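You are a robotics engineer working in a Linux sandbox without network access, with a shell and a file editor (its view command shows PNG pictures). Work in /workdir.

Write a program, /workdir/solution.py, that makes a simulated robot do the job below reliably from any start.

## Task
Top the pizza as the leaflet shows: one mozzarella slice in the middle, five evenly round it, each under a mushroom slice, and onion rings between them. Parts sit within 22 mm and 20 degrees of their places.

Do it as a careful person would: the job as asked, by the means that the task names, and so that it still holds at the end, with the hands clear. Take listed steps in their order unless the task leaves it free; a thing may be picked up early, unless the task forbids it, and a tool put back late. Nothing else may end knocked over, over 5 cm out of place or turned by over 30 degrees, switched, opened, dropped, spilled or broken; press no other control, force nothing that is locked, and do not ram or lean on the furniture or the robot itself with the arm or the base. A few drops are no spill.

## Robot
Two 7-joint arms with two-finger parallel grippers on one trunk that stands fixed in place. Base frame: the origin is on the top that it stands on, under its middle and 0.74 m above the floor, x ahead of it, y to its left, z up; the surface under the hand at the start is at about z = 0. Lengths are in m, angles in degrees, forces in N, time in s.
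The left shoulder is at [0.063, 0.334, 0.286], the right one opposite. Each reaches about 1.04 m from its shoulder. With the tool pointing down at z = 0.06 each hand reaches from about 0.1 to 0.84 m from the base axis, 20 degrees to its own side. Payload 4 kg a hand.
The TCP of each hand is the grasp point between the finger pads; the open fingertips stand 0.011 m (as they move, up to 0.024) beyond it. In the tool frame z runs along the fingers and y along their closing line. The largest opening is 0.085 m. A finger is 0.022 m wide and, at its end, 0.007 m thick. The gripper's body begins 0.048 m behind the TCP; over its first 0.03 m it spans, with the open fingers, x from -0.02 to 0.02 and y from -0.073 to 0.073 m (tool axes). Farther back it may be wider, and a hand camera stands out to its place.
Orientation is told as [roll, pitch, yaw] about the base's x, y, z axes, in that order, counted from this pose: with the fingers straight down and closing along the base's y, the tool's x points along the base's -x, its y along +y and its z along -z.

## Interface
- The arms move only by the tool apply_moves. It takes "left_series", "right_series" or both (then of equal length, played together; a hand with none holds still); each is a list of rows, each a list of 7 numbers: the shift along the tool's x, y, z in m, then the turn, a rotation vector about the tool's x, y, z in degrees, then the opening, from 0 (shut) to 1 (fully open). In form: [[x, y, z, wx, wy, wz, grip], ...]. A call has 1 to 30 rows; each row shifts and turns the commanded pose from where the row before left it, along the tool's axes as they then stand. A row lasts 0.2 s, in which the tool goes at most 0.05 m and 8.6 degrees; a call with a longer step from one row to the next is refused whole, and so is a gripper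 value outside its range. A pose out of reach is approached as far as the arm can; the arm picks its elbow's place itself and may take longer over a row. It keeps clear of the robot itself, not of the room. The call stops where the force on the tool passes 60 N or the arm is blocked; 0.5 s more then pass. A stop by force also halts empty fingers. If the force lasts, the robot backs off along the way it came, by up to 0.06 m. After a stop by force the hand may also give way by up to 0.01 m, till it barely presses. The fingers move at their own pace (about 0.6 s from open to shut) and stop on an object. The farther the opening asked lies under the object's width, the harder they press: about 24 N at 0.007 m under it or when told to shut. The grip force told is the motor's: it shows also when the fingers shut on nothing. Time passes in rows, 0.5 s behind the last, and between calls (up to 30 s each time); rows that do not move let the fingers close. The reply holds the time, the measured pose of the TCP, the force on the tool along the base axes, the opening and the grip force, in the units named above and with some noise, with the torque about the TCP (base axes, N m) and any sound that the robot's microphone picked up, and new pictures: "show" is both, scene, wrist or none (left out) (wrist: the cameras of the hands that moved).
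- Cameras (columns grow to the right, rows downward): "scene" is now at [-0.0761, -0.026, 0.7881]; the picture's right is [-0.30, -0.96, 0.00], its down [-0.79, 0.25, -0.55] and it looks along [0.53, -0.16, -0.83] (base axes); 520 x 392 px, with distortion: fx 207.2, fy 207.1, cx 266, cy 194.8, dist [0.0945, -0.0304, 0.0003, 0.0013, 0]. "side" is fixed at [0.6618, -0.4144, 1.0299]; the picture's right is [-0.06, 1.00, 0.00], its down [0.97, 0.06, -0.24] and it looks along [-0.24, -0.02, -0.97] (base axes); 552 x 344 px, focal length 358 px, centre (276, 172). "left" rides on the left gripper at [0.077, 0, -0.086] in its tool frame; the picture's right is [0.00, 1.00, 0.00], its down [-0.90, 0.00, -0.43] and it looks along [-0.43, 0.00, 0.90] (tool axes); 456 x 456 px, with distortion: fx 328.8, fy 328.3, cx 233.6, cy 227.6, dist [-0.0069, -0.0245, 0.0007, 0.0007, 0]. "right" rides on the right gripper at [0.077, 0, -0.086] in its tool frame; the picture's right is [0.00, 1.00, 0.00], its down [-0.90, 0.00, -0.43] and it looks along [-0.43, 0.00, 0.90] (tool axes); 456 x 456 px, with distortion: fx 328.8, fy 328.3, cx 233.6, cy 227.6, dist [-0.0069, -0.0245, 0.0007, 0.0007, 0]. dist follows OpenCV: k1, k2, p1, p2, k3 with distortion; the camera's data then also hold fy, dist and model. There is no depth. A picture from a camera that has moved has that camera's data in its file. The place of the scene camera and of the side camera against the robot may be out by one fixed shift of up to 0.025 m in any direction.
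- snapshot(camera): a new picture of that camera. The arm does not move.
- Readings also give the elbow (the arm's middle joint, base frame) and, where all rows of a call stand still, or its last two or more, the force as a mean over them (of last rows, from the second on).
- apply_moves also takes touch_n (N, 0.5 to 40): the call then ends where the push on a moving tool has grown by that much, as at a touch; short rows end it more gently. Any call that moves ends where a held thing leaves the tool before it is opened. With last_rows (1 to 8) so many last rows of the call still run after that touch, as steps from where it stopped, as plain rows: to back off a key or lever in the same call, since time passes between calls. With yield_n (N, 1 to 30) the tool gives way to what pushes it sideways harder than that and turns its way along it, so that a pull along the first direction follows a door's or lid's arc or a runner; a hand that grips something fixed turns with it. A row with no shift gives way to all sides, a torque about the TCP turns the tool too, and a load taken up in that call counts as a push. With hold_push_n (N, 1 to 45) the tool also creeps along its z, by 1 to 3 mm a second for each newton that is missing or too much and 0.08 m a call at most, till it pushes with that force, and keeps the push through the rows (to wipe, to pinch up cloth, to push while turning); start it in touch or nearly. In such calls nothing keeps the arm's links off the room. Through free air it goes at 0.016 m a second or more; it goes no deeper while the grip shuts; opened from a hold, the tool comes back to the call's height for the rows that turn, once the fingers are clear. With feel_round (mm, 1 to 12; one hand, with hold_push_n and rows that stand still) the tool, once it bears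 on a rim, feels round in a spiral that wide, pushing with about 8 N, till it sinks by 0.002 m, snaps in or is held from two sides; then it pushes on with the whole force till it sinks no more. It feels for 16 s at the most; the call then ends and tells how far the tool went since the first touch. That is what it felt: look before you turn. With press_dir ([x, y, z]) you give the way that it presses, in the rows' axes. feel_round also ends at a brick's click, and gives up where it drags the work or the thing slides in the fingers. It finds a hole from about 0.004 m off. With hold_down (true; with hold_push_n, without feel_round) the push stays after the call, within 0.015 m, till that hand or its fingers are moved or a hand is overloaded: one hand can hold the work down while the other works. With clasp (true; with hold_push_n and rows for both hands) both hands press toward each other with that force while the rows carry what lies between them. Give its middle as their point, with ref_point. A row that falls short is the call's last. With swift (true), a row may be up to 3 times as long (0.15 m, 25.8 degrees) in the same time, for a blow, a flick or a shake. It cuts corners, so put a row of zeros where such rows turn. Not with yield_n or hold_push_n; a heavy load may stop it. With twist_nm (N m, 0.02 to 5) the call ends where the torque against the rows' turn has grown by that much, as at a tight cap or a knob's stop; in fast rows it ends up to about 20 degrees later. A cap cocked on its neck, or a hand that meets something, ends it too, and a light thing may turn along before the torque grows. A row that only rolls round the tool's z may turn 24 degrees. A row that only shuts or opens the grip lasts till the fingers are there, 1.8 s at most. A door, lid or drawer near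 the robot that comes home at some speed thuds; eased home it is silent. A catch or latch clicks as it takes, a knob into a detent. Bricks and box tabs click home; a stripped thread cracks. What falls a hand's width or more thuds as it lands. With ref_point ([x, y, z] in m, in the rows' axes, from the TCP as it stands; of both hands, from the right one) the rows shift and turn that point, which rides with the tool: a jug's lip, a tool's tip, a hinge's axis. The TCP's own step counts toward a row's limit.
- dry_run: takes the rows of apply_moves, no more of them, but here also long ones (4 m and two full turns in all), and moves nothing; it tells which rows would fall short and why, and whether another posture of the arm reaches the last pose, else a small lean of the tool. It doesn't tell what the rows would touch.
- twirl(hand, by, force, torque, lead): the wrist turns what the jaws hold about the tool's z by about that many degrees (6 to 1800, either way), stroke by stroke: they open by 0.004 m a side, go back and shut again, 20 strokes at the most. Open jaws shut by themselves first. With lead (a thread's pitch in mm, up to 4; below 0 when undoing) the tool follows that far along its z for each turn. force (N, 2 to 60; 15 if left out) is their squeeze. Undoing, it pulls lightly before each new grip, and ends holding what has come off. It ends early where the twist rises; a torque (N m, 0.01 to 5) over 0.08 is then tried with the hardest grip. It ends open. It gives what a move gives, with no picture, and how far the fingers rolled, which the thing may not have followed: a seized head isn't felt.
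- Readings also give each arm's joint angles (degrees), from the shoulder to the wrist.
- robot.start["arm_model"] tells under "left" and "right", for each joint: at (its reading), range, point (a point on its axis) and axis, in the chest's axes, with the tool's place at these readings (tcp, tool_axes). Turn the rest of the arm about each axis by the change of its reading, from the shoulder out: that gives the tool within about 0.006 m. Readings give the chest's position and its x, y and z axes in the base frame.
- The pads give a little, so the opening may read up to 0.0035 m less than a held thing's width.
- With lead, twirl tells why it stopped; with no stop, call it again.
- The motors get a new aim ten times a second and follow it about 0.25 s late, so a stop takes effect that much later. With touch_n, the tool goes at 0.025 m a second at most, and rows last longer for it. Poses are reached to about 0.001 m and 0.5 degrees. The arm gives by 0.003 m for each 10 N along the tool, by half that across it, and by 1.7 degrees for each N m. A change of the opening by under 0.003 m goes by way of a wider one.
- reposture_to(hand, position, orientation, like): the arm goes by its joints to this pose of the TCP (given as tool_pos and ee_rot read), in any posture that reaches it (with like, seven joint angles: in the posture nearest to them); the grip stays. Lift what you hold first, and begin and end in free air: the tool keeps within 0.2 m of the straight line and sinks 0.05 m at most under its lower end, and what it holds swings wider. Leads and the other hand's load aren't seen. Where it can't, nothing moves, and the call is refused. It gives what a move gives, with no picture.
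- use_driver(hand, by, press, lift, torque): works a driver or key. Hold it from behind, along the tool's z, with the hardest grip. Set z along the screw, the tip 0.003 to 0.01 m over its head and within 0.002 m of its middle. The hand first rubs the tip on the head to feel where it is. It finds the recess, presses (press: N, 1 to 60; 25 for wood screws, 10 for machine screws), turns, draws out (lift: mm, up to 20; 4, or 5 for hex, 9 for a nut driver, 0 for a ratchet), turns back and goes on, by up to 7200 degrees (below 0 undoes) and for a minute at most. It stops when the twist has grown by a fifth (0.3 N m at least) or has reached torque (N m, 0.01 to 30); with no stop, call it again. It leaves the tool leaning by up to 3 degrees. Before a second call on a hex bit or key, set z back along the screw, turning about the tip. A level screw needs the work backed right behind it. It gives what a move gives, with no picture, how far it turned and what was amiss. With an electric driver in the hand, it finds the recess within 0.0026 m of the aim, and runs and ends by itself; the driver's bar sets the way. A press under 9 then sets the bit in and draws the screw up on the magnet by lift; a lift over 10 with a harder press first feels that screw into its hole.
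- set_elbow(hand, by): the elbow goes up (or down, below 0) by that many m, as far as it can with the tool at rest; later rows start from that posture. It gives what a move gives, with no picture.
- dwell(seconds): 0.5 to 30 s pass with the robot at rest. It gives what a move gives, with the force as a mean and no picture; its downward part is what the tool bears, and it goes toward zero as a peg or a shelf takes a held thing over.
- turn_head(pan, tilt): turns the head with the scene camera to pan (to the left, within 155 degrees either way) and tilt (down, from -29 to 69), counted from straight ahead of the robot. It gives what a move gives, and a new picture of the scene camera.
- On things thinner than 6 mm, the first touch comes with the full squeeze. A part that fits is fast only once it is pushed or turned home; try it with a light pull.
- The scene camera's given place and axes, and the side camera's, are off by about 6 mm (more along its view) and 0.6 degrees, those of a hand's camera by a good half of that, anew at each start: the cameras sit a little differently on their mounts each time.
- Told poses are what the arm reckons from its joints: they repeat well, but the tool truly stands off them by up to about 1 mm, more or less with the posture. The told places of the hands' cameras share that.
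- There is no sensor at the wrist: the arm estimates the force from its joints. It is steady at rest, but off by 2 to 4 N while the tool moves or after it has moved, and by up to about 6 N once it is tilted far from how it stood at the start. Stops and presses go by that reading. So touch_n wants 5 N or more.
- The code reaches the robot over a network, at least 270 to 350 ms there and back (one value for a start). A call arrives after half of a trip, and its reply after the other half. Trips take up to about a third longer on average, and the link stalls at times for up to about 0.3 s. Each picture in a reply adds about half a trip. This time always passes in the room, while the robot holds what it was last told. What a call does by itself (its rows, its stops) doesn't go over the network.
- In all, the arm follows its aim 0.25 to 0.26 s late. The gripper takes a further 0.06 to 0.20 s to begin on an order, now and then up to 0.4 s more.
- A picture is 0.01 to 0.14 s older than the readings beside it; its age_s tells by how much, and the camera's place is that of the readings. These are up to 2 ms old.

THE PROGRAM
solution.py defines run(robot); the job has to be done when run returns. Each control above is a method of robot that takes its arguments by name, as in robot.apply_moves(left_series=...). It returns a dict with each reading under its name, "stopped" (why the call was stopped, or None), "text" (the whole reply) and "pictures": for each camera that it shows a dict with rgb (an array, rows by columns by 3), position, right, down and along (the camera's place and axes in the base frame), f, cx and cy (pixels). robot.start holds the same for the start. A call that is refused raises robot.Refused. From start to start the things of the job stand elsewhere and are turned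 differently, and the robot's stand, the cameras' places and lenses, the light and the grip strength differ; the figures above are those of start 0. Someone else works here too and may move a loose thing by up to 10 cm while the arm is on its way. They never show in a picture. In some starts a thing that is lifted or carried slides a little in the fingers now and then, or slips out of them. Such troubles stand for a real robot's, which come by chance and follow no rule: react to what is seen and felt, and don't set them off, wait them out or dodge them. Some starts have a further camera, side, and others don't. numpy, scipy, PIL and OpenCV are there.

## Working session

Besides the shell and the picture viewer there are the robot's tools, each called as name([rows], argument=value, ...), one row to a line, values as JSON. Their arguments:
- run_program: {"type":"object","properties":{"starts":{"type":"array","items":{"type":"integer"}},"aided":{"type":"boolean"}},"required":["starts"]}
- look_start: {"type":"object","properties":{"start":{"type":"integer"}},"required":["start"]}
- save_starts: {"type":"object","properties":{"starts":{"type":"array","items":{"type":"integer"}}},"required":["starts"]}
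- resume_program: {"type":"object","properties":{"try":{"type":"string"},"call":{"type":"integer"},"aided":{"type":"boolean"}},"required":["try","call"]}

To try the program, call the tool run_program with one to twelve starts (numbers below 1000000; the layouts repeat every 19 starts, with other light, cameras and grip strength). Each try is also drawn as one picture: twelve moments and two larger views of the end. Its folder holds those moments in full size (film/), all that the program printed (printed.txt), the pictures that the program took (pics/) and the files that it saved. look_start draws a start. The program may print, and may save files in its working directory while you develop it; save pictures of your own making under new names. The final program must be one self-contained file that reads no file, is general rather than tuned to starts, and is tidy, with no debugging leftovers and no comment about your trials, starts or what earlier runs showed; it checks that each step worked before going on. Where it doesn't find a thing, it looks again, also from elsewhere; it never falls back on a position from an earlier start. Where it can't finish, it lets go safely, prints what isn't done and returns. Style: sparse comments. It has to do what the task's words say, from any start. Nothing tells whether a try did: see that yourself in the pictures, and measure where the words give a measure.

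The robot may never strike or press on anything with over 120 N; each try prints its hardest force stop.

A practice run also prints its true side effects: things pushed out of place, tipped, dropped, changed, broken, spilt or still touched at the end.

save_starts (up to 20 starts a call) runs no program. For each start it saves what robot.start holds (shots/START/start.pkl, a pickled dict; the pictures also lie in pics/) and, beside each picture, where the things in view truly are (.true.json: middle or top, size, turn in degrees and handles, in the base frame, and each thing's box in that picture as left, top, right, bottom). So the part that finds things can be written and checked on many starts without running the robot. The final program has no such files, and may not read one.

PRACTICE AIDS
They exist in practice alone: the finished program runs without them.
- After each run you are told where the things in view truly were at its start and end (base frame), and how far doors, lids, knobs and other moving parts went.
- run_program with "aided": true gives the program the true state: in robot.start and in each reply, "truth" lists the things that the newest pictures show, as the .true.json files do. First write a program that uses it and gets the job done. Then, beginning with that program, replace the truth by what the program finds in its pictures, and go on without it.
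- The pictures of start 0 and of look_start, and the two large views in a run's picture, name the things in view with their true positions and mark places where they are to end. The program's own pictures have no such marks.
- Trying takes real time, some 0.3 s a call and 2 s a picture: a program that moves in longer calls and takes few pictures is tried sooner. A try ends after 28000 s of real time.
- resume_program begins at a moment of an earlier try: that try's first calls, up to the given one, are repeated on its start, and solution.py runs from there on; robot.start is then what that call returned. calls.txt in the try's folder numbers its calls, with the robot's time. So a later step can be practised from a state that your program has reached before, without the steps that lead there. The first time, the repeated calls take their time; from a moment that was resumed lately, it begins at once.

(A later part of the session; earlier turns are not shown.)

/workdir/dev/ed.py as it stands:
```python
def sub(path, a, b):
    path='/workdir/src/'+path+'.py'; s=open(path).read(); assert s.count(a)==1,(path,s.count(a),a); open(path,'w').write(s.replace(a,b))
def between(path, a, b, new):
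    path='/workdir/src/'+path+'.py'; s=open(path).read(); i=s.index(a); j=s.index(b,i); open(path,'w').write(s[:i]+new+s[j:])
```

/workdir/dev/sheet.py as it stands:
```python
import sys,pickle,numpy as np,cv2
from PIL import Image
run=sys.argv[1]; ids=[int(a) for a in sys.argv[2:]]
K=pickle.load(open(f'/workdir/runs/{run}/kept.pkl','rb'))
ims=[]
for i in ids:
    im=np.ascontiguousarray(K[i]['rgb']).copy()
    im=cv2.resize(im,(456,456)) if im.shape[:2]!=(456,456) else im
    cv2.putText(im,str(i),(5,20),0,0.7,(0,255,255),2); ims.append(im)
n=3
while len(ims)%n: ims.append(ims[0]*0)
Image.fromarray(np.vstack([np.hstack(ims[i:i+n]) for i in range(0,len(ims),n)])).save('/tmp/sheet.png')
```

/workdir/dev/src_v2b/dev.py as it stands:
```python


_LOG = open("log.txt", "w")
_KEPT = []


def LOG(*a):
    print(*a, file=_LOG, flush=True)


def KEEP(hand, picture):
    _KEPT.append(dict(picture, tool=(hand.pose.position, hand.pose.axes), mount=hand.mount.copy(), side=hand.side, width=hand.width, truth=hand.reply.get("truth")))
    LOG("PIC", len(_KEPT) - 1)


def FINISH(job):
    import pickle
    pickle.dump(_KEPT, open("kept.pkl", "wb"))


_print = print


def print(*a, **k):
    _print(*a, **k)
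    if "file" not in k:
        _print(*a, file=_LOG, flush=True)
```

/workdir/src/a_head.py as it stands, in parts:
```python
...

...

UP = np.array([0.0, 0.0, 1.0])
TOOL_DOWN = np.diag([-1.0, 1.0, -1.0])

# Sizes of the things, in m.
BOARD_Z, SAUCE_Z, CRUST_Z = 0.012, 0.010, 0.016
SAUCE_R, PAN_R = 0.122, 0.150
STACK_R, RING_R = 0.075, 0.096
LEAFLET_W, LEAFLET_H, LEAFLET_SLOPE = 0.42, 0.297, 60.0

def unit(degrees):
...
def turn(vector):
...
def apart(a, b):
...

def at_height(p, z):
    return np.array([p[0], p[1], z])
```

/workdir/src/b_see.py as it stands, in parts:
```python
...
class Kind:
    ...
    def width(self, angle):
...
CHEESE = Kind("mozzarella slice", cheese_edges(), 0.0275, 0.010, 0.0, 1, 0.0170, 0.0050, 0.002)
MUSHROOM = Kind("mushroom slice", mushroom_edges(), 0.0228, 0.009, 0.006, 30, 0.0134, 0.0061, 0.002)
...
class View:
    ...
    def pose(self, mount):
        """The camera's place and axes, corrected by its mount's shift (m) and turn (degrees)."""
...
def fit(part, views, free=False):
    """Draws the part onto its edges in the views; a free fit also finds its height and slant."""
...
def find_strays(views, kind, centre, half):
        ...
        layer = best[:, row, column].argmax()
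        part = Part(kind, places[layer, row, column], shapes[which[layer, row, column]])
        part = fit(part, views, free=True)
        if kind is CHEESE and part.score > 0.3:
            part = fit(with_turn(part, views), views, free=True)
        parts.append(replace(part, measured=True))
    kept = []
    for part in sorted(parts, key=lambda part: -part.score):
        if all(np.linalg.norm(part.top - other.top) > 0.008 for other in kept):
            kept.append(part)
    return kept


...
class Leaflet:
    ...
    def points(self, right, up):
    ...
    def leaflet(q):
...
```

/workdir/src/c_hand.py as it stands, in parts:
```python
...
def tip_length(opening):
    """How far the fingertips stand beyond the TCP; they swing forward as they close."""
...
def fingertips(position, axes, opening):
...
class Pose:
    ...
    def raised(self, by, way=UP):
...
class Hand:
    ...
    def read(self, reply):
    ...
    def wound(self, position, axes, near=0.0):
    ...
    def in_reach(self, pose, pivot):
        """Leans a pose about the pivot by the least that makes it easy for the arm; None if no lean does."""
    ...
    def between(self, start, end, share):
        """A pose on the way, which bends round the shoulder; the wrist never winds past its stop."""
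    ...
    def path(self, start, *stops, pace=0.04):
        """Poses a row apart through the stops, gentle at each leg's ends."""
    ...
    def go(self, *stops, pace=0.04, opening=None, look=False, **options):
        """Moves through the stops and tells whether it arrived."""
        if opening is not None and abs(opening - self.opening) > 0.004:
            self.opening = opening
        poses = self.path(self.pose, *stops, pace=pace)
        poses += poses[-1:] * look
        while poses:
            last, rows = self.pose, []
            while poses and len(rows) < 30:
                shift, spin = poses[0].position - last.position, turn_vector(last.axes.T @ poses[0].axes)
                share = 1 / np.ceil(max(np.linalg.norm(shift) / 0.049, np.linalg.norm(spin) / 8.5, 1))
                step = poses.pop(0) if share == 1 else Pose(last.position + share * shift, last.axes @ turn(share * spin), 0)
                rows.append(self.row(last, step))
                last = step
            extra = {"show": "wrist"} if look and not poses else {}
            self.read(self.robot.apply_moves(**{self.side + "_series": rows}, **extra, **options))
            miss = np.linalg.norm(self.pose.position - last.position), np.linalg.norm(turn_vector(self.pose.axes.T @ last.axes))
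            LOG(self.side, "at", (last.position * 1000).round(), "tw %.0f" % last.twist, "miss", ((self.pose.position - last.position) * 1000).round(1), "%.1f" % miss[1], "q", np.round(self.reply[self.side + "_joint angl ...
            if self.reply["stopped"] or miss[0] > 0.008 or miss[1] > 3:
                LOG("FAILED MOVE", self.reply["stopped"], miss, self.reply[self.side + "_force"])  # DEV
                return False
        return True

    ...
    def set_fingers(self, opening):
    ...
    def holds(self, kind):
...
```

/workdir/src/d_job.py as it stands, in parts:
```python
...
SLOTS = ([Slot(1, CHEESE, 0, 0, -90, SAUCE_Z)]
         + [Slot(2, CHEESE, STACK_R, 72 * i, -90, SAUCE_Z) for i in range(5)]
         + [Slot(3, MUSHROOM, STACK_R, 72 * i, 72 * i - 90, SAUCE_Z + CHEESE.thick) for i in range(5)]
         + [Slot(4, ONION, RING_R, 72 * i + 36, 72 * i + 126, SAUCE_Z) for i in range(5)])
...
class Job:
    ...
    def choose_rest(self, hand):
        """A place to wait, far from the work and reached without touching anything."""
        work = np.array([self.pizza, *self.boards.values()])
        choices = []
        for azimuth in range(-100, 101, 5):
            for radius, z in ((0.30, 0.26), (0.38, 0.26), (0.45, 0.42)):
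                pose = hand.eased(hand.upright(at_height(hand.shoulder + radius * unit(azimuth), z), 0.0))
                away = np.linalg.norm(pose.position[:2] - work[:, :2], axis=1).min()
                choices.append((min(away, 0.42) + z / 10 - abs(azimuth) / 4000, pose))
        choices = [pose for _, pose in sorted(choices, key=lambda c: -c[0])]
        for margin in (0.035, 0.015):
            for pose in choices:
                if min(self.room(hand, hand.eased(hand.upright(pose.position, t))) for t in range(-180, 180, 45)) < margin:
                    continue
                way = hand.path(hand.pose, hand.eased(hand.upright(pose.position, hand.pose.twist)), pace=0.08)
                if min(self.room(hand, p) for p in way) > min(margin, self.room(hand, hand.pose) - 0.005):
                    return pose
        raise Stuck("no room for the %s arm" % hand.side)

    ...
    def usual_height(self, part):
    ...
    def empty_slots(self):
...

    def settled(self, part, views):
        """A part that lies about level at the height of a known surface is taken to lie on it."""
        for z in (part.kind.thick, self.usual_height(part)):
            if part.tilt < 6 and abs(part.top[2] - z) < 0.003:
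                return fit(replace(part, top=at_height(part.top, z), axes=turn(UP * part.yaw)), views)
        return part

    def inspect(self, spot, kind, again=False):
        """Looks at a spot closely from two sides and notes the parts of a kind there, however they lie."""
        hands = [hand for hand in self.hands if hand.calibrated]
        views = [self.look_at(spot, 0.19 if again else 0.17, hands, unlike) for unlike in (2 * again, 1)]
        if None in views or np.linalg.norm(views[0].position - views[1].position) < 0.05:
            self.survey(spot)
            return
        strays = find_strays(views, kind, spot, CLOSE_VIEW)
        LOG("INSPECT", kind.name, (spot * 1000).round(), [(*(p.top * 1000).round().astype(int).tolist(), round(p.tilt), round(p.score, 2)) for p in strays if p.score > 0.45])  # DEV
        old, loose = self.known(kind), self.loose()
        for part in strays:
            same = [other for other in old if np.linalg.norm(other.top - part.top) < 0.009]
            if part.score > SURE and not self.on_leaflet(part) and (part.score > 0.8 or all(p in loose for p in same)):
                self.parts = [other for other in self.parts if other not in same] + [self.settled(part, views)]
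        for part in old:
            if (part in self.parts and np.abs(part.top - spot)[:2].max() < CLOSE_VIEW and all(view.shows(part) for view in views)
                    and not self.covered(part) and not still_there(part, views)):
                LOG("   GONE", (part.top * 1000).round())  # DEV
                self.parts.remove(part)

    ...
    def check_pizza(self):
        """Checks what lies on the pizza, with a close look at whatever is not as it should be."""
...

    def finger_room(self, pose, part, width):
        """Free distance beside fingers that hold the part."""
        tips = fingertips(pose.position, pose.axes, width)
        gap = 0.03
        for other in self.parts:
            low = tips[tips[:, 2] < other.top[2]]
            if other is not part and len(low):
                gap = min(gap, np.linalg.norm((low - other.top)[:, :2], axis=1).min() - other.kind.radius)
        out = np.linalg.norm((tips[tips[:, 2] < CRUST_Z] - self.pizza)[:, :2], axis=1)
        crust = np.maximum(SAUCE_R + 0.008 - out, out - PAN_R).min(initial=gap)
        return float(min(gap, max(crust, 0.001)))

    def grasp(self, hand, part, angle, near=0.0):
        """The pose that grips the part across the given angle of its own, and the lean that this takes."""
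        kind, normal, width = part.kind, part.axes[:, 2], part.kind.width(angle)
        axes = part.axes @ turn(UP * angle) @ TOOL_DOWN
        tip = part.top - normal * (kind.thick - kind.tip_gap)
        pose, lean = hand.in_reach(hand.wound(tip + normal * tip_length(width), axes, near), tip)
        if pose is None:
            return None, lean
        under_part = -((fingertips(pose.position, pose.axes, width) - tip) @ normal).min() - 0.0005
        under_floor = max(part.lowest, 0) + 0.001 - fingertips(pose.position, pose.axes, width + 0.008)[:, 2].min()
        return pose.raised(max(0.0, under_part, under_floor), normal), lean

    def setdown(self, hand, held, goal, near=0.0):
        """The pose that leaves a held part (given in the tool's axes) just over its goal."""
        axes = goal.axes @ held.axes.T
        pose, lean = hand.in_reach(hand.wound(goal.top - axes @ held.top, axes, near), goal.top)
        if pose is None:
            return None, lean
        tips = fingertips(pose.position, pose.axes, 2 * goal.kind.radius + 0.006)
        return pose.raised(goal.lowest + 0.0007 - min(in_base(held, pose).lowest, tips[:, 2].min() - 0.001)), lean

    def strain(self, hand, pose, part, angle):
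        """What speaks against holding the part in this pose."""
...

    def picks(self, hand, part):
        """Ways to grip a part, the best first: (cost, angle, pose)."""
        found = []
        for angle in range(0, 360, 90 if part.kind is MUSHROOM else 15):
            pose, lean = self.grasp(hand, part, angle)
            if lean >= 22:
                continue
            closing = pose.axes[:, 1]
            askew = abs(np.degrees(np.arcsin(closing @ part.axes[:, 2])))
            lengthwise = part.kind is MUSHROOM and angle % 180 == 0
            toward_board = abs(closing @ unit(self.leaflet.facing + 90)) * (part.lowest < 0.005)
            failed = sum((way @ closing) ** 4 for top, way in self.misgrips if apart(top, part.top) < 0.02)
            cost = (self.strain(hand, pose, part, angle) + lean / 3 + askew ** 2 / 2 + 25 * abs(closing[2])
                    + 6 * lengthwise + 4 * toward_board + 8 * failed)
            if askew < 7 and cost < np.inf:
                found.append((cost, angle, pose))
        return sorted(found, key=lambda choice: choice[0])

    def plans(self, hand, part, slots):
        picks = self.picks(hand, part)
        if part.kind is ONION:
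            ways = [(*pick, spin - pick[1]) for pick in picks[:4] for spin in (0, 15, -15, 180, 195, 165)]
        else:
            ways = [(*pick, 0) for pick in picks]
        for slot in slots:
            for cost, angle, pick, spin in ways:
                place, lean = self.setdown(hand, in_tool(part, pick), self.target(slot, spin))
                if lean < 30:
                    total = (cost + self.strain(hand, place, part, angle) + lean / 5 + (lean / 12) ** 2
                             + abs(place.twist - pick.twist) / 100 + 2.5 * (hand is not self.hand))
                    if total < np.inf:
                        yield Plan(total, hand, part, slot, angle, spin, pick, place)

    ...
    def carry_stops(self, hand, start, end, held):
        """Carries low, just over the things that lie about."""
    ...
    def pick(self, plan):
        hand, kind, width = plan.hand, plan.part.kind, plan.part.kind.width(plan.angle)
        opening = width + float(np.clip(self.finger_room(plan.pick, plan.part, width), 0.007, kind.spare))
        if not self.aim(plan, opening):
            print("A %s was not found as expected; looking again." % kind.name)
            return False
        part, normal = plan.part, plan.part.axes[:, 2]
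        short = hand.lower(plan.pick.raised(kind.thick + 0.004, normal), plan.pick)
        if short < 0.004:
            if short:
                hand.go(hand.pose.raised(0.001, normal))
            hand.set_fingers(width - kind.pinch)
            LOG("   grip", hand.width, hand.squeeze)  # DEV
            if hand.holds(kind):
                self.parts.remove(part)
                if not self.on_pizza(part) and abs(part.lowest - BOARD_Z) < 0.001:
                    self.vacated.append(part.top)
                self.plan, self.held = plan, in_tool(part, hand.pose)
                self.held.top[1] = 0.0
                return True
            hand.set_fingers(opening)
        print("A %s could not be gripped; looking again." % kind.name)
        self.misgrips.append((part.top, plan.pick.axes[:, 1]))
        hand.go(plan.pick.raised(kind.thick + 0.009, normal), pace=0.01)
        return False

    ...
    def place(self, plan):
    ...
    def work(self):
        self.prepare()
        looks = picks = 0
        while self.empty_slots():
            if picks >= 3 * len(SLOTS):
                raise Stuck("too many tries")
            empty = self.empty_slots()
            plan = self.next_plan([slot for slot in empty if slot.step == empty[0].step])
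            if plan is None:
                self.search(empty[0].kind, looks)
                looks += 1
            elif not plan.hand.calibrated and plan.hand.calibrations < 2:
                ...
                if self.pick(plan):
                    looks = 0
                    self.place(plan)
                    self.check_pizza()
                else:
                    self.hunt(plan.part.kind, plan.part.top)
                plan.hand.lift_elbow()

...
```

```bash
cd /workdir && python3 - <<'E'
import sys; sys.path.insert(0,'dev')
from ed import *
between('d_job','    def settled(self','    def inspect(self','''    def settled(self, part, views):
        """A part that lies about level at the height of a known surface is taken to lie on it."""
        slack = 2 if part.kind is CHEESE else 1
        for z in (part.kind.thick, self.usual_height(part)):
            if part.tilt < 6 * slack and abs(part.top[2] - z) < 0.0028 * slack:
                level = fit(replace(part, top=at_height(part.top, z), axes=turn(UP * part.yaw)), views)
                if level.score > part.score - 0.05:
                    return level
        return part

''')
E
cat > src/x_inject.py <<'E'


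_carry = Job.carry
_state = {}


def _dropping_carry(self, plan):
    rng = _state.setdefault("rng", np.random.default_rng(int(abs(self.robot.start["pictures"]["scene"]["rgb"].sum())) % 100000))
    last, _state["last"] = _state.get("last"), False
    if last or rng.random() > 0.7:
        return _carry(self, plan)
    hand = plan.hand
    stops = self.carry_stops(hand, hand.pose, plan.place, self.held)
    share = rng.uniform(0.2, 1.0)
    hand.go(stops[0], hand.between(stops[0], stops[1], share), pace=0.03)
    if not hand.holds(plan.part.kind):
        return None
    _state["last"] = True
    LOG("DROP", plan.part.kind.name, "%.2f" % share, (hand.pose.position * 1000).round(), "r %.0f" % (1000 * apart(hand.pose.position, self.pizza)))
    hand.set_fingers(plan.part.kind.width(plan.angle) + 0.006)
    hand.go(hand.between(stops[0], stops[1], min(1.0, share + rng.uniform(0, 0.3))), pace=0.03)
    return None


Job.carry = _dropping_carry
E
cat > build.sh <<'E'
#!/bin/bash
cd /workdir
CORE="src/a_head.py src/b_see.py src/c_hand.py src/d_job.py"
if [ "$1" = final ]; then cat $CORE | grep -v '# DEV' > solution.py
else cat $CORE src/dev.py ${1:+src/x_$1.py} > solution.py; fi
python3 -m py_compile solution.py && wc -l solution.py
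E
./build.sh inject
```

```text
1411 solution.py
```

run_program(starts=[14,15], aided=true)

```text
start 14: the program ran to its end; ended at 1238 s after 534 calls; force stops 0; side effects: none; picture: runs/015_start14/film.png
truly, at the start (base frame, m): pizza base middle [0.404, -0.25, 0.008], turned -44.0 degrees; mozzarella slice middle [0.125, -0.083, 0.017], turned 153.0 degrees; mozzarella slice middle [0.185, -0.147, 0.017], turned -140.0 degrees; mozzarella slice middle [0.19, -0.021, 0.017], turned -73.0 degrees; mozzarella slice middle [0.251, -0.085, 0.017], turned -6.0 degrees; mozzarella slice middle [0.256, 0.041, 0.017], turned 61.0 degrees; mozzarella slice middle [0.316, -0.023, 0.017], turned 128.0 degrees; mushroom slice middle [0.491, -0.473, 0.017], turned 155.0 degrees; mushroom slice middle [0.538, -0.521, 0.017], turned -138.0 degrees; mushroom slice middle [0.586, -0.57, 0.017], turned -71.0 degrees; mushroom slice middle [0.542, -0.423, 0.017], turned -4.0 degrees; mushroom slice middle [0.59, -0.471, 0.017], turned 63.0 degrees; onion ring middle [0.593, -0.372, 0.017], turned 155.0 degrees; onion ring middle [0.641, -0.42, 0.017], turned -138.0 degrees; onion ring middle [0.689, -0.468, 0.017], turned -71.0 degrees; onion ring middle [0.643, -0.321, 0.017], turned -4.0 degrees
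truly, at the end (base frame, m): pizza base middle [0.404, -0.251, 0.008], turned -44.0 degrees; mozzarella slice middle [0.471, -0.285, 0.015], turned -41.0 degrees; mozzarella slice middle [0.329, -0.26, 0.015], turned -49.0 degrees; mozzarella slice middle [0.458, -0.196, 0.015], turned -41.0 degrees; mozzarella slice middle [0.401, -0.247, 0.015], turned -43.0 degrees; mozzarella slice middle [0.371, -0.181, 0.015], turned -38.0 degrees; mozzarella slice middle [0.392, -0.324, 0.015], turned -49.0 degrees; mushroom slice middle [0.461, -0.412, 0.005], turned 160.0 degrees; mushroom slice middle [0.52, -0.436, 0.017], turned -132.0 degrees; mushroom slice middle [0.459, -0.197, 0.024], turned -46.0 degrees; mushroom slice middle [0.372, -0.184, 0.024], turned 26.0 degrees; mushroom slice middle [0.331, -0.261, 0.024], turned 97.0 degrees; onion ring middle [0.593, -0.372, 0.017], turned 155.0 degrees; onion ring middle [0.641, -0.42, 0.017], turned -138.0 degrees; onion ring middle [0.689, -0.468, 0.017], turned -71.0 degrees; onion ring middle [0.643, -0.321, 0.017], turned -4.0 degrees
A mozzarella slice slipped out of the fingers; looking for it.
A mozzarella slice was not found as expected; looking again.
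A mozzarella slice slipped out of the fingers; looking for it.
A mozzarella slice slipped out of the fingers; looking for it.
A mushroom slice slipped out of the fingers; looking for it.
A mushroom slice slipped out of the fingers; looking for it.
A mushroom slice slipped out of the fingers; looking for it.
A mushroom slice slipped out of the fingers; looking for it.
A mushroom slice could not be gripped; looking again.
A mushroom slice could not be gripped; looking again.
A mushroom slice could not be gripped; looking again.
A mushroom slice could not be gripped; looking again.
A mushroom slice could not be gripped; looking again.
A mushroom slice could not be gripped; looking again.
A mushroom slice could not be gripped; looking again.
A mushroom slice could not be gripped; looking again.
A mushroom slice could not be gripped; looking again.
A mushroom slice could not be gripped; looking again.
A mushroom slice could not be gripped; looking again.
A mushroom slice could not be gripped; looking again.
A mushroom slice could not be gripped; looking again.
A mushroom slice could not be gripped; looking again.
A mushroom slice could not be gripped; looking again.
A mushroom slice could not be gripped; looking again.
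A mushroom slice could not be gripped; looking again.
A mushroom slice could not be gripped; looking again.
A mushroom slice could not be gripped; looking again.
A mushroom slice could not be gripped; looking again.
A mushroom slice could not be gripped; looking again.
A mushroom slice could not be gripped; looking again.
A mushroom slice could not be gripped; looking again.
A mushroom slice could not be gripped; looking again.
A mushroom slice could not be gripped; looking again.
A mushroom slice could not be gripped; looking again.
A mushroom slice could not be gripped; looking again.
A mushroom slice could not be gripped; looking again.
A mushroom slice could not be gripped; looking again.
A mushroom slice could not be gripped; looking again.
A mushroom slice could not be gripped; looking again.
Stopping: too many tries
Not done: 2 x mushroom slice not in place.
Not done: 5 x onion ring not in place.

start 15: the program ran to its end; ended at 771 s after 356 calls; force stops 0; side effects: none; picture: runs/015_start15/film.png
truly, at the start (base frame, m): pizza base middle [0.344, 0.027, 0.008], turned -94.0 degrees; mozzarella slice middle [0.248, 0.343, 0.017], turned 117.0 degrees; mozzarella slice middle [0.258, 0.256, 0.017], turned -176.0 degrees; mozzarella slice middle [0.337, 0.354, 0.017], turned -109.0 degrees; mozzarella slice middle [0.347, 0.266, 0.017], turned -42.0 degrees; mozzarella slice middle [0.426, 0.364, 0.017], turned 25.0 degrees; mozzarella slice middle [0.436, 0.277, 0.017], turned 92.0 degrees; mushroom slice middle [0.263, -0.182, 0.017], turned 110.0 degrees; mushroom slice middle [0.262, -0.249, 0.017], turned 177.0 degrees; mushroom slice middle [0.262, -0.318, 0.017], turned -116.0 degrees; mushroom slice middle [0.334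, -0.182, 0.017], turned -49.0 degrees; mushroom slice middle [0.334, -0.25, 0.017], turned 18.0 degrees; onion ring middle [0.406, -0.182, 0.017], turned 110.0 degrees; onion ring middle [0.406, -0.25, 0.017], turned 177.0 degrees; onion ring middle [0.406, -0.318, 0.017], turned -116.0 degrees; onion ring middle [0.478, -0.182, 0.017], turned -49.0 degrees
truly, at the end (base frame, m): pizza base middle [0.344, 0.027, 0.008], turned -94.0 degrees; mozzarella slice middle [0.367, -0.044, 0.015], turned -88.0 degrees; mozzarella slice middle [0.365, 0.1, 0.015], turned -91.0 degrees; mozzarella slice middle [0.418, 0.028, 0.015], turned -86.0 degrees; mozzarella slice middle [0.282, -0.016, 0.015], turned -89.0 degrees; mozzarella slice middle [0.282, 0.072, 0.015], turned -87.0 degrees; mozzarella slice middle [0.344, 0.027, 0.015], turned 130.0 degrees; mushroom slice middle [0.283, -0.017, 0.024], turned 126.0 degrees; mushroom slice middle [0.367, -0.043, 0.024], turned -162.0 degrees; mushroom slice middle [0.418, 0.028, 0.024], turned -89.0 degrees; mushroom slice middle [0.366, 0.098, 0.024], turned -18.0 degrees; mushroom slice middle [0.283, 0.072, 0.024], turned 55.0 degrees; onion ring middle [0.42, 0.084, 0.015], turned 129.0 degrees; onion ring middle [0.316, -0.067, 0.015], turned -170.0 degrees; onion ring middle [0.314, 0.12, 0.015], turned -11.0 degrees; onion ring middle [0.42, -0.03, 0.015], turned -39.0 degrees
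A mozzarella slice slipped out of the fingers; looking for it.
A mozzarella slice could not be gripped; looking again.
A mozzarella slice could not be gripped; looking again.
A mozzarella slice slipped out of the fingers; looking for it.
A mozzarella slice slipped out of the fingers; looking for it.
A mozzarella slice slipped out of the fingers; looking for it.
A mushroom slice slipped out of the fingers; looking for it.
A mushroom slice slipped out of the fingers; looking for it.
A mushroom slice slipped out of the fingers; looking for it.
A onion ring slipped out of the fingers; looking for it.
A onion ring slipped out of the fingers; looking for it.
The pizza is topped.
```

```bash
cd /workdir && cat > dev/brief.sh <<'E'
#!/bin/bash
grep "^PLAN\|^DROP\|INSPECT\|GONE\|MISSED\|FAILED\|hover\|grip\|^A \|PIZZA\|refind\|^Stop\|^PIC" /workdir/runs/$1/log.txt | grep -v "slipped" | sed 's/ mozzarella slice/ mozz/;s/ mushroom slice/ mush/;s/ onion ring/ onio/;s/  */ /g' | awk '/^PIC/{p=$2;next}{print p": "$0}' | cut -c1-200
E
chmod +x dev/brief.sh; dev/brief.sh 015_start14 | grep -n "" | sed -n '/DROP mush/,$p' | sed -n '18,62p'
```

```text
62:59: INSPECT mush [ 523. -459. 53.] [(490, -472, 21, 4, 0.93), (520, -435, 21, 4, 0.92), (593, -371, 20, 17, 0.47)]
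63:60: PLAN right mush [ 587. -569. 21.] tilt 0 angle 270 slot 3 0 twist 43 25 lean 0.0 0.0 cost 0.3
64:61:  hover [-2. -0.6 0.1] 0.0 score 0.90
65:61:  grip 0.042 8.4
66:63: PLAN right mush [ 490. -472. 21.] tilt 0 angle 90 slot 3 216 twist 82 78 lean 0.0 0.0 cost 0.6
67:64:  hover [ 0.1 -1.6 0.1] 0.4 score 0.91
68:64:  grip 0.042 8.1
69:64: DROP mush 0.32 [ 459. -416. 66.] r 178
70:66: INSPECT mush [ 454. -411. 54.] [(520, -435, 23, 2, 0.93), (459, -414, 11, 3, 0.92)]
71:67: PLAN right mush [ 459. -414. 9.] tilt 0 angle 90 slot 3 216 twist 81 78 lean 0.0 0.0 cost 16.5
72:68:  hover [-0.2 -1.8 0.1] 0.1 score 0.91
73:68: FAILED MOVE stopped in row 9 (right hand): the force on the tool changed by as much as was asked; the commanded pose now lies on the row's line, as far along as the tool got (np.float64(0.00784137
74:68: A mush could not be gripped; looking again.
75:70: INSPECT mush [ 459. -416. 9.] [(520, -435, 22, 2, 0.93), (459, -414, 10, 3, 0.92)]
76:70: PLAN right mush [ 459. -414. 9.] tilt 0 angle 0 slot 3 216 twist -9 -12 lean 0.0 0.0 cost 20.1
77:71:  hover [-0.9 0.3 0.1] -0.4 score 0.92
78:71: FAILED MOVE stopped in row 9 (right hand): the force on the tool changed by as much as was asked; the commanded pose now lies on the row's line, as far along as the tool got (np.float64(0.00613456
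79:71: A mush could not be gripped; looking again.
80:73: INSPECT mush [ 458. -414. 9.] [(520, -435, 23, 3, 0.93), (459, -414, 10, 4, 0.93)]
81:73: PLAN right mush [ 459. -414. 9.] tilt 0 angle 90 slot 3 216 twist 81 78 lean 0.0 0.0 cost 24.5
82:74:  hover [-0.1 -2. 0.1] -0.3 score 0.91
83:74: FAILED MOVE stopped in row 9 (right hand): the force on the tool changed by as much as was asked; the commanded pose now lies on the row's line, as far along as the tool got (np.float64(0.00816892
84:74: A mush could not be gripped; looking again.
85:76: INSPECT mush [ 459. -416. 9.] [(520, -435, 23, 2, 0.93), (459, -414, 11, 3, 0.93), (444, -365, 13, 16, 0.45)]
86:76: PLAN right mush [ 459. -414. 9.] tilt 0 angle 0 slot 3 216 twist -9 -12 lean 0.0 0.0 cost 28.1
87:77:  hover [-1.2 0.5 0.1] -0.1 score 0.91
88:77: FAILED MOVE stopped in row 9 (right hand): the force on the tool changed by as much as was asked; the commanded pose now lies on the row's line, as far along as the tool got (np.float64(0.00590097
89:77: A mush could not be gripped; looking again.
90:79: INSPECT mush [ 458. -413. 9.] [(520, -435, 23, 2, 0.93), (459, -414, 11, 3, 0.93), (444, -365, 13, 14, 0.46)]
91:79: PLAN right mush [ 459. -414. 9.] tilt 0 angle 90 slot 3 216 twist 81 78 lean 0.0 0.0 cost 32.5
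92:80:  hover [-0.3 -1.7 0.1] 0.2 score 0.91
93:80: FAILED MOVE stopped in row 10 (right hand): the force on the tool changed by as much as was asked; the commanded pose now lies on the row's line, as far along as the tool got (np.float64(0.0081848
94:80: A mush could not be gripped; looking again.
95:82: INSPECT mush [ 459. -415. 9.] [(520, -435, 23, 2, 0.93), (459, -414, 11, 2, 0.93)]
96:82: PLAN right mush [ 459. -414. 9.] tilt 0 angle 0 slot 3 216 twist -9 -12 lean 0.0 0.0 cost 36.1
97:83:  hover [-1. 0.4 0.1] 0.1 score 0.91
98:83: FAILED MOVE stopped in row 9 (right hand): the force on the tool changed by as much as was asked; the commanded pose now lies on the row's line, as far along as the tool got (np.float64(0.00616098
99:83: A mush could not be gripped; looking again.
100:85: INSPECT mush [ 458. -413. 9.] [(520, -435, 22, 3, 0.93), (459, -414, 10, 4, 0.93)]
101:85: PLAN right mush [ 459. -414. 9.] tilt 0 angle 90 slot 3 216 twist 81 78 lean 0.0 0.0 cost 40.5
102:86:  hover [-0.2 -1.9 0.1] -0.1 score 0.90
103:86: FAILED MOVE stopped in row 9 (right hand): the force on the tool changed by as much as was asked; the commanded pose now lies on the row's line, as far along as the tool got (np.float64(0.00849580
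104:86: A mush could not be gripped; looking again.
105:88: INSPECT mush [ 459. -416. 9.] [(520, -435, 23, 1, 0.93), (460, -414, 11, 3, 0.92)]
106:88: PLAN right mush [ 459. -414. 9.] tilt 0 angle 0 slot 3 216 twist -9 -12 lean 0.0 0.0 cost 44.1
```

```bash
cd /workdir && dev/brief.sh 015_start15 | grep -A16 -m1 DROP;  dev/brief.sh 015_start14 | grep -A10 -m1 DROP
```

```text
4: DROP mozz 0.46 [354. 171. 58.] r 144
6: INSPECT mozz [352. 172. 50.] [(436, 276, 19, 15, 0.95), (258, 255, 22, 1, 0.95), (354, 181, 18, 21, 0.86)]
7: PLAN left mozz [436. 276. 19.] tilt 15 angle 210 slot 1 0 twist -83 -13 lean 15.1 0.0 cost 2.6
8:  hover [ 0.3 0.4 -0.2] -3.8 score 0.91
8:  grip 0.0532 11.4
10: PLAN left mozz [354. 181. 18.] tilt 21 angle 150 slot 2 216 twist 2 -62 lean 21.1 0.0 cost 10.8
11:  hover [ 1.5 -0.8 0. ] -23.5 score 0.51
11: FAILED MOVE stopped in row 7 (left hand): the force on the tool changed by as much as was asked; the commanded pose now lies on the row's line, as far along as the tool got (np.float64(0.010059478
11: A mozz could not be gripped; looking again.
13: INSPECT mozz [354. 181. 18.] [(266, 255, 22, 2, 0.95), (355, 181, 19, 23, 0.91)]
13: PLAN left mozz [355. 181. 19.] tilt 23 angle 285 slot 2 144 twist 65 65 lean 22.8 0.0 cost 10.7
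14:  hover [ 0.3 -0.3 -0. ] -0.1 score 0.90
14: FAILED MOVE stopped in row 8 (left hand): the force on the tool changed by as much as was asked; the commanded pose now lies on the row's line, as far along as the tool got (np.float64(0.010385321
14: A mozz could not be gripped; looking again.
16: INSPECT mozz [355. 181. 19.] [(265, 255, 22, 1, 0.95), (354, 181, 20, 24, 0.9)]
16: PLAN left mozz [354. 181. 20.] tilt 24 angle 315 slot 2 72 twist -54 83 lean 24.2 0.0 cost 16.5
17:  hover [-0.4 -0.4 0. ] 7.9 score 0.88
13: DROP mozz 0.92 [ 458. -260. 57.] r 57
15: INSPECT mozz [ 444. -240. 54.] [(457, -193, 20, 2, 0.94), (459, -259, 20, 3, 0.94), (400, -244, 20, 2, 0.94), (408, -249, 35, 53, 0.69)]
16:  MISSED mozz [ 408. -249. 35.]
18: INSPECT mozz [ 408. -249. 35.] [(457, -193, 21, 1, 0.95), (458, -259, 20, 1, 0.94), (400, -244, 21, 3, 0.94), (403, -248, 30, 38, 0.67)]
18:  GONE [ 408. -249. 35.]
18: PLAN right mozz [ 458. -259. 20.] tilt 0 angle 165 slot 2 216 twist -51 -63 lean 0.0 0.0 cost 1.5
19:  hover [-1.4 0.7 0.1] -11.2 score 0.90
19:  grip 0.0532 9.1
21: PLAN right mozz [124. -82. 22.] tilt 0 angle 135 slot 2 288 twist 30 -98 lean 0.0 0.0 cost 1.7
22:  hover [1.1 0.4 0. ] -3.2 score 0.13
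22: A mozz was not found as expected; looking again.
```

```bash
cd /workdir && python3 dev/sheet.py 015_start14 65 66 68 71 14 15 && cp /tmp/sheet.png /tmp/s1.png && python3 dev/sheet.py 015_start15 5 6 11 14 17 13
```

```text
(no output)
```

View /tmp/s1.png

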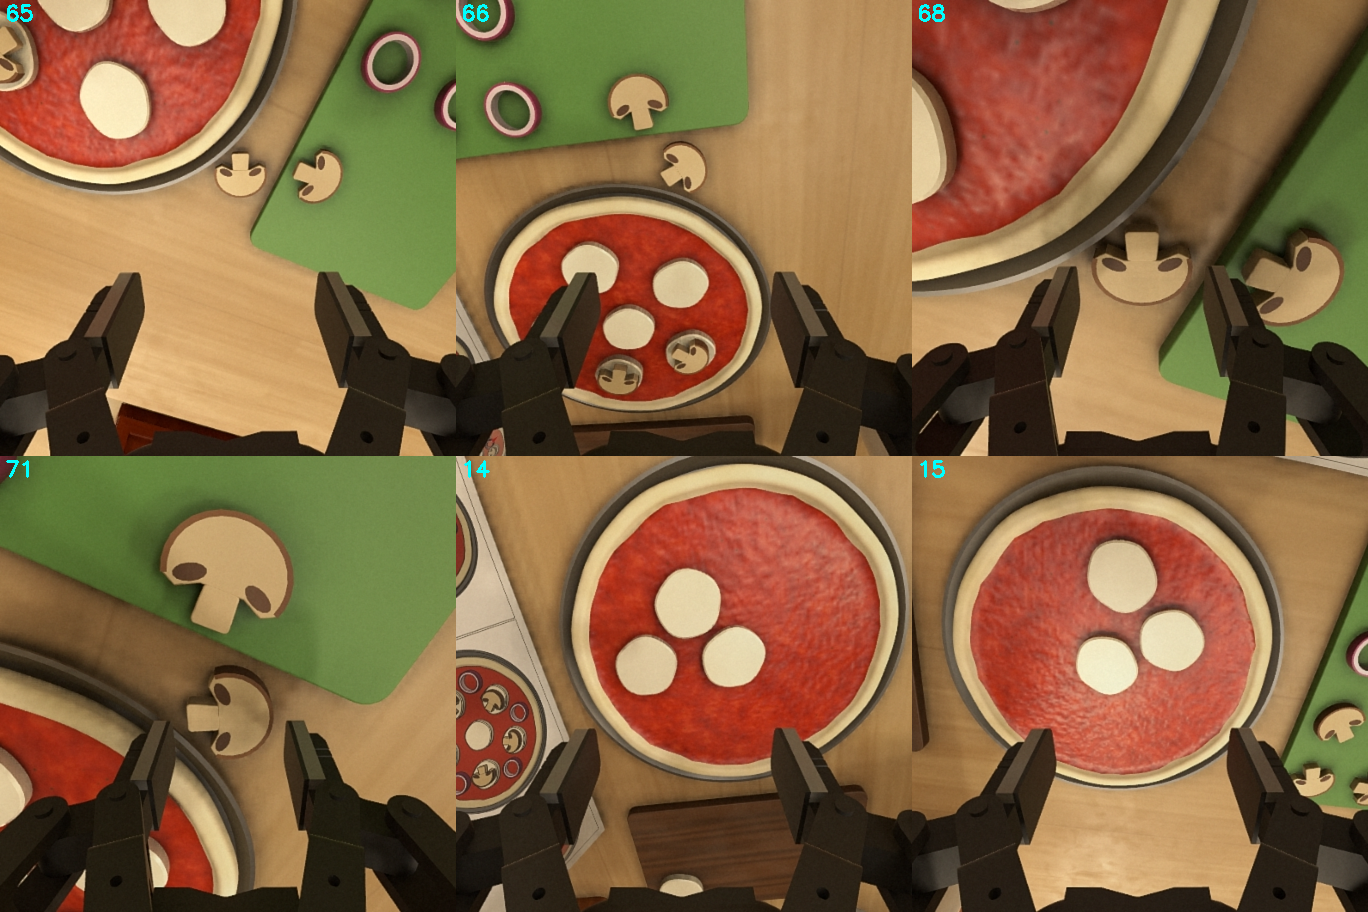

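View /tmp/sheet.png

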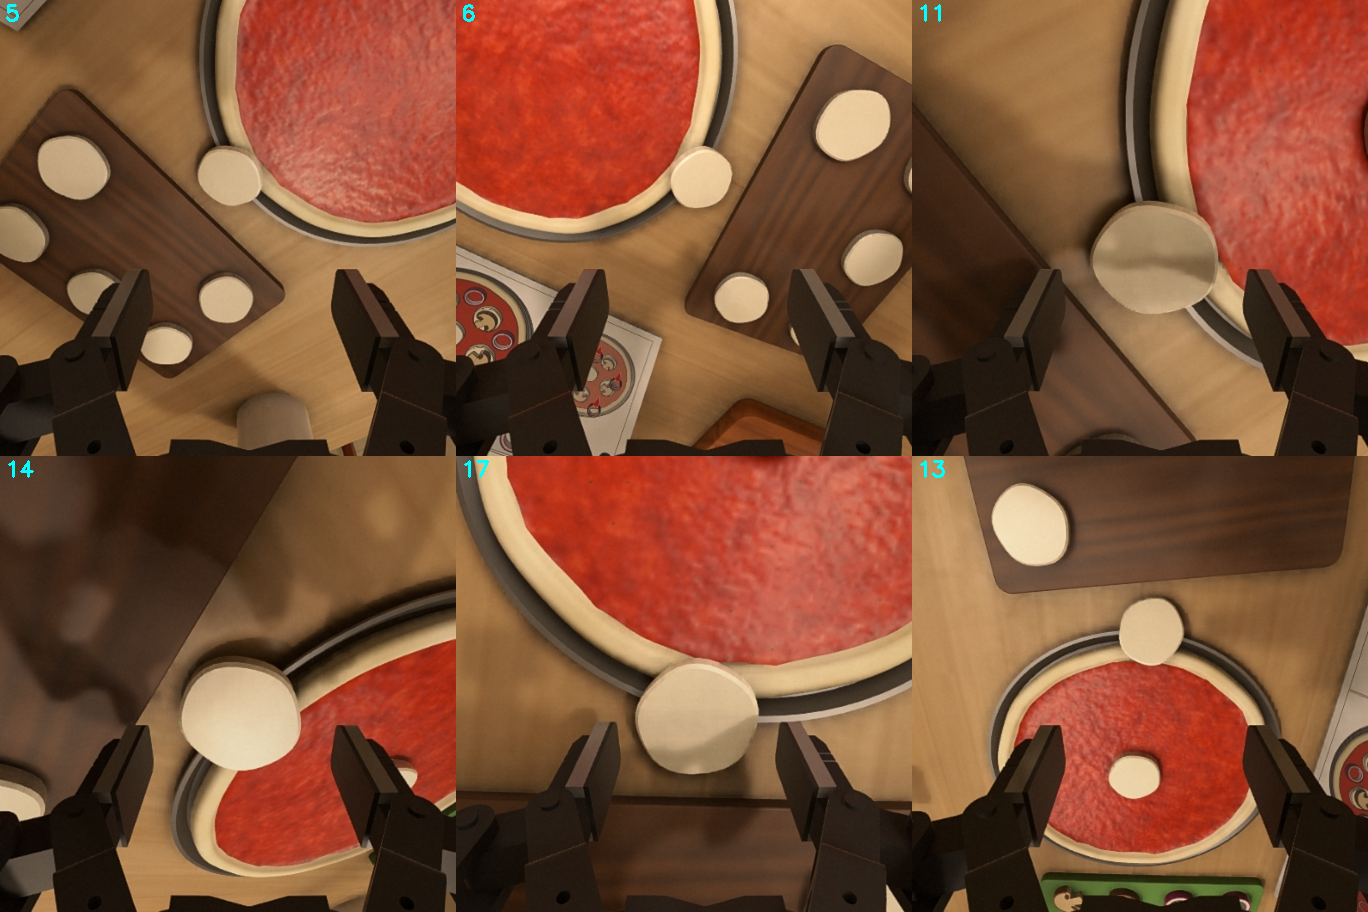

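```bash
cd /workdir && python3 - <<'E'
import sys; sys.path.insert(0,'dev')
from ed import *
sub('a_head','''BOARD_Z, SAUCE_Z, CRUST_Z = 0.012, 0.010, 0.016
SAUCE_R, PAN_R = 0.122, 0.150
''','''BOARD_Z, SAUCE_Z, CRUST_Z, RIM_Z = 0.012, 0.010, 0.016, 0.009
SAUCE_R, CRUST_R, PAN_R = 0.122, 0.130, 0.150
PAN_PROFILE = np.array([(SAUCE_R, SAUCE_Z), (CRUST_R - 0.003, CRUST_Z), (CRUST_R + 0.005, CRUST_Z),
                        (CRUST_R + 0.010, RIM_Z), (PAN_R + 0.001, RIM_Z), (PAN_R + 0.002, 0)])
''')
sub('b_see','''        if all(np.linalg.norm(part.top - other.top) > 0.008 for other in kept):''','''        if not any(np.linalg.norm(part.top - better.top) < 0.008
                   or part.top[2] > better.top[2] and apart(part.top, better.top) < 0.7 * kind.radius for better in kept):''')
between('d_job','    def settled(self','    def inspect(self','''    def settled(self, part, views):
        """A part that lies about level at the height of a known surface is taken to lie on it."""
        most_tilt, most_off = (18, 0.006) if part.kind is CHEESE else (6, 0.003)
        for z in (part.kind.thick, self.usual_height(part)):
            if part.tilt < most_tilt and abs(part.top[2] - z) < most_off:
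                level = fit(replace(part, top=at_height(part.top, z), axes=turn(UP * part.yaw)), views)
                if level.score > part.score - 0.04:
                    return level
        return part

''')
between('d_job','    def finger_room(self','    def setdown(self','''    def finger_room(self, pose, part, width):
        """Free distance beside fingers that hold the part."""
        tips = fingertips(pose.position, pose.axes, width)
        out = spread(tips, self.pizza)
        gaps = [(out - PAN_R)[(out > CRUST_R) & (tips[:, 2] < RIM_Z)], (CRUST_R - out)[(out < CRUST_R) & (tips[:, 2] < CRUST_Z)]]
        gaps += [spread(tips[tips[:, 2] < other.top[2]], other.top) - other.kind.radius for other in self.parts if other is not part]
        return float(np.concatenate(gaps).min(initial=0.03))

    def blocked(self, pose, part, width):
        """How deep the fingertips would reach into what lies under and round the part."""
        tips = np.vstack([fingertips(pose.position, pose.axes, width + spare) for spare in (0, 0.008)])
        ground = np.maximum(np.interp(spread(tips, self.pizza), *PAN_PROFILE.T), part.lowest)
        for other in self.parts:
            if other is not part:
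                ground = np.maximum(ground, other.top[2] * (spread(tips, other.top) < other.kind.radius))
        return max(0.0, (ground + 0.001 - tips[:, 2]).max())

    def grasp(self, hand, part, angle, near=0.0):
        """The pose that grips the part across the given angle of its own, and what speaks against it."""
        kind, normal, width = part.kind, part.axes[:, 2], part.kind.width(angle)
        axes = part.axes @ turn(UP * angle) @ TOOL_DOWN
        tip = part.top - normal * (kind.thick - kind.tip_gap)
        pose, lean = hand.in_reach(hand.wound(tip + normal * tip_length(width), axes, near), tip)
        if pose is None:
            return None, np.inf
        askew = abs(np.degrees(np.arcsin(pose.axes[:, 1] @ normal)))
        dip = -((fingertips(pose.position, pose.axes, width) - tip) @ normal).min()
        pose = pose.raised(max(0.0, dip - 0.0005), normal)
        blocked = self.blocked(pose, part, width)
        cost = lean / 3 + askew ** 2 / 2 + 2500 * blocked if lean < 22 and askew < 7 else np.inf
        return pose.raised(min(blocked, 0.0035), normal), cost

''')
sub('a_head','''def at_height(p, z):''','''def spread(points, centre):
    return np.linalg.norm(points[:, :2] - centre[:2], axis=1)


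def at_height(p, z):''')
between('d_job','    def picks(self','    def plans(self','''    def picks(self, hand, part):
        """Ways to grip a part, the best first: (cost, angle, pose)."""
        found = []
        for angle in range(0, 360, 15):
            pose, cost = self.grasp(hand, part, angle)
            if cost == np.inf:
                continue
            closing = pose.axes[:, 1]
            toward_board = abs(closing @ unit(self.leaflet.facing + 90)) * (part.lowest < 0.005)
            failed = sum((way @ closing) ** 8 for top, way in self.misgrips if apart(top, part.top) < 0.02)
            cost += self.strain(hand, pose, part, angle) + 25 * abs(closing[2]) + 5 * toward_board + 8 * failed
            if part.kind is MUSHROOM:
                cost += 5 * (angle % 180 != 90) + 2 * (angle % 45 != 0)
            if cost < np.inf:
                found.append((cost, angle, pose))
        return sorted(found, key=lambda choice: choice[0])

''')
sub('d_job','''                away = np.linalg.norm(pose.position[:2] - work[:, :2], axis=1).min()
                choices.append((min(away, 0.42) + z / 10''','''                choices.append((min(spread(work, pose.position).min(), 0.42) + z / 10''')
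s=open('src/d_job.py').read().replace('print("A %s','print("The %s'); open('src/d_job.py','w').write(s)
sub('d_job','''        looks = picks = 0
        while self.empty_slots():
            if picks >= 3 * len(SLOTS):
''','''        looks = picks = failures = 0
        while self.empty_slots():
            if picks >= 3 * len(SLOTS) or failures >= 12:
''')
sub('d_job','''                    looks = 0
                    self.place(plan)
                    self.check_pizza()
                else:
''','''                    looks = failures = 0
                    self.place(plan)
                    self.check_pizza()
                else:
                    failures += 1
''')
sub('c_hand','''self.reply["stopped"], miss, self.reply[self.side + "_force"])''','''(self.reply["stopped"] or "")[:70], "%.1f mm %.1f deg" % (1000 * miss[0], miss[1]), self.reply[self.side + "_force"])''')
E
sed -i 's/\^A /^The /' dev/brief.sh
cat > src/x_angles.py <<'E'


_picks = Job.picks
_n = []


def _forced(self, hand, part):
    found = _picks(self, hand, part)
    if part.kind is not MUSHROOM:
        return found
    k = sum(self.tries[s] for s in SLOTS if s.kind is MUSHROOM)
    want = (0, 45, 15, 60, 75, 30)[k % 6]
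    return [f for f in found if f[1] % 180 == want] or found


Job.picks = _forced
E
./build.sh angles && python3 dev/test_plan.py 0 1 13 | grep -v "tw \["
```

```text
1416 solution.py
    r3 r1 r1 r2 r2(2,2) r3(4,4) r5L r5L r6L r7L r7L r2a0 r4a-180 r4a-180 r5(1,1)a-0 r7(5,5)a-180 9s
    l3 l1 l1 l2 l4(6,6) l5(6,6) l5L l5L l5L l7L l7L l2a0 l3a0 l4a-180 r4a0 r2a-180 10s
    r3 r2 r2 r3(0,6) r8(15,15) r9(5,5) r5L r5L r5L r6L r7(0,5)L r2a0 r2a-180 r3(0,3)a180 r3a0 r4(0,7)a0 7s
```

run_program(starts=[16], aided=true)

```text
start 16: the program ran to its end; ended at 531 s after 226 calls; force stops 0; side effects: none; picture: runs/016_start16/film.png
truly, at the start (base frame, m): pizza base middle [0.37, 0.03, 0.008], turned -90.0 degrees; mozzarella slice middle [0.242, 0.348, 0.017], turned 115.0 degrees; mozzarella slice middle [0.25, 0.261, 0.017], turned -178.0 degrees; mozzarella slice middle [0.331, 0.356, 0.017], turned -111.0 degrees; mozzarella slice middle [0.339, 0.269, 0.017], turned -44.0 degrees; mozzarella slice middle [0.421, 0.364, 0.017], turned 23.0 degrees; mozzarella slice middle [0.429, 0.277, 0.017], turned 90.0 degrees; mushroom slice middle [0.255, -0.2, 0.017], turned 113.0 degrees; mushroom slice middle [0.257, -0.268, 0.017], turned 180.0 degrees; mushroom slice middle [0.26, -0.336, 0.017], turned -113.0 degrees; mushroom slice middle [0.326, -0.198, 0.017], turned -46.0 degrees; mushroom slice middle [0.329, -0.266, 0.017], turned 21.0 degrees; onion ring middle [0.398, -0.194, 0.017], turned 113.0 degrees; onion ring middle [0.401, -0.262, 0.017], turned 180.0 degrees; onion ring middle [0.404, -0.33, 0.017], turned -113.0 degrees; onion ring middle [0.47, -0.191, 0.017], turned -46.0 degrees
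truly, at the end (base frame, m): pizza base middle [0.37, 0.03, 0.008], turned -90.0 degrees; mozzarella slice middle [0.308, -0.014, 0.015], turned -84.0 degrees; mozzarella slice middle [0.308, 0.074, 0.015], turned -83.0 degrees; mozzarella slice middle [0.39, 0.102, 0.015], turned -83.0 degrees; mozzarella slice middle [0.368, 0.032, 0.015], turned -86.0 degrees; mozzarella slice middle [0.394, -0.04, 0.015], turned -83.0 degrees; mozzarella slice middle [0.444, 0.033, 0.015], turned -84.0 degrees; mushroom slice middle [0.31, -0.016, 0.024], turned 128.0 degrees; mushroom slice middle [0.394, -0.041, 0.024], turned -161.0 degrees; mushroom slice middle [0.392, 0.102, 0.024], turned -17.0 degrees; mushroom slice middle [0.445, 0.032, 0.024], turned -89.0 degrees; mushroom slice middle [0.309, 0.073, 0.024], turned 55.0 degrees; onion ring middle [0.447, 0.087, 0.015], turned 134.0 degrees; onion ring middle [0.274, 0.029, 0.015], turned 168.0 degrees; onion ring middle [0.45, -0.022, 0.015], turned -71.0 degrees; onion ring middle [0.342, -0.062, 0.015], turned -31.0 degrees
The mozzarella slice was not found as expected; looking again.
The mozzarella slice slipped out of the fingers; looking for it.
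The pizza is topped.
```

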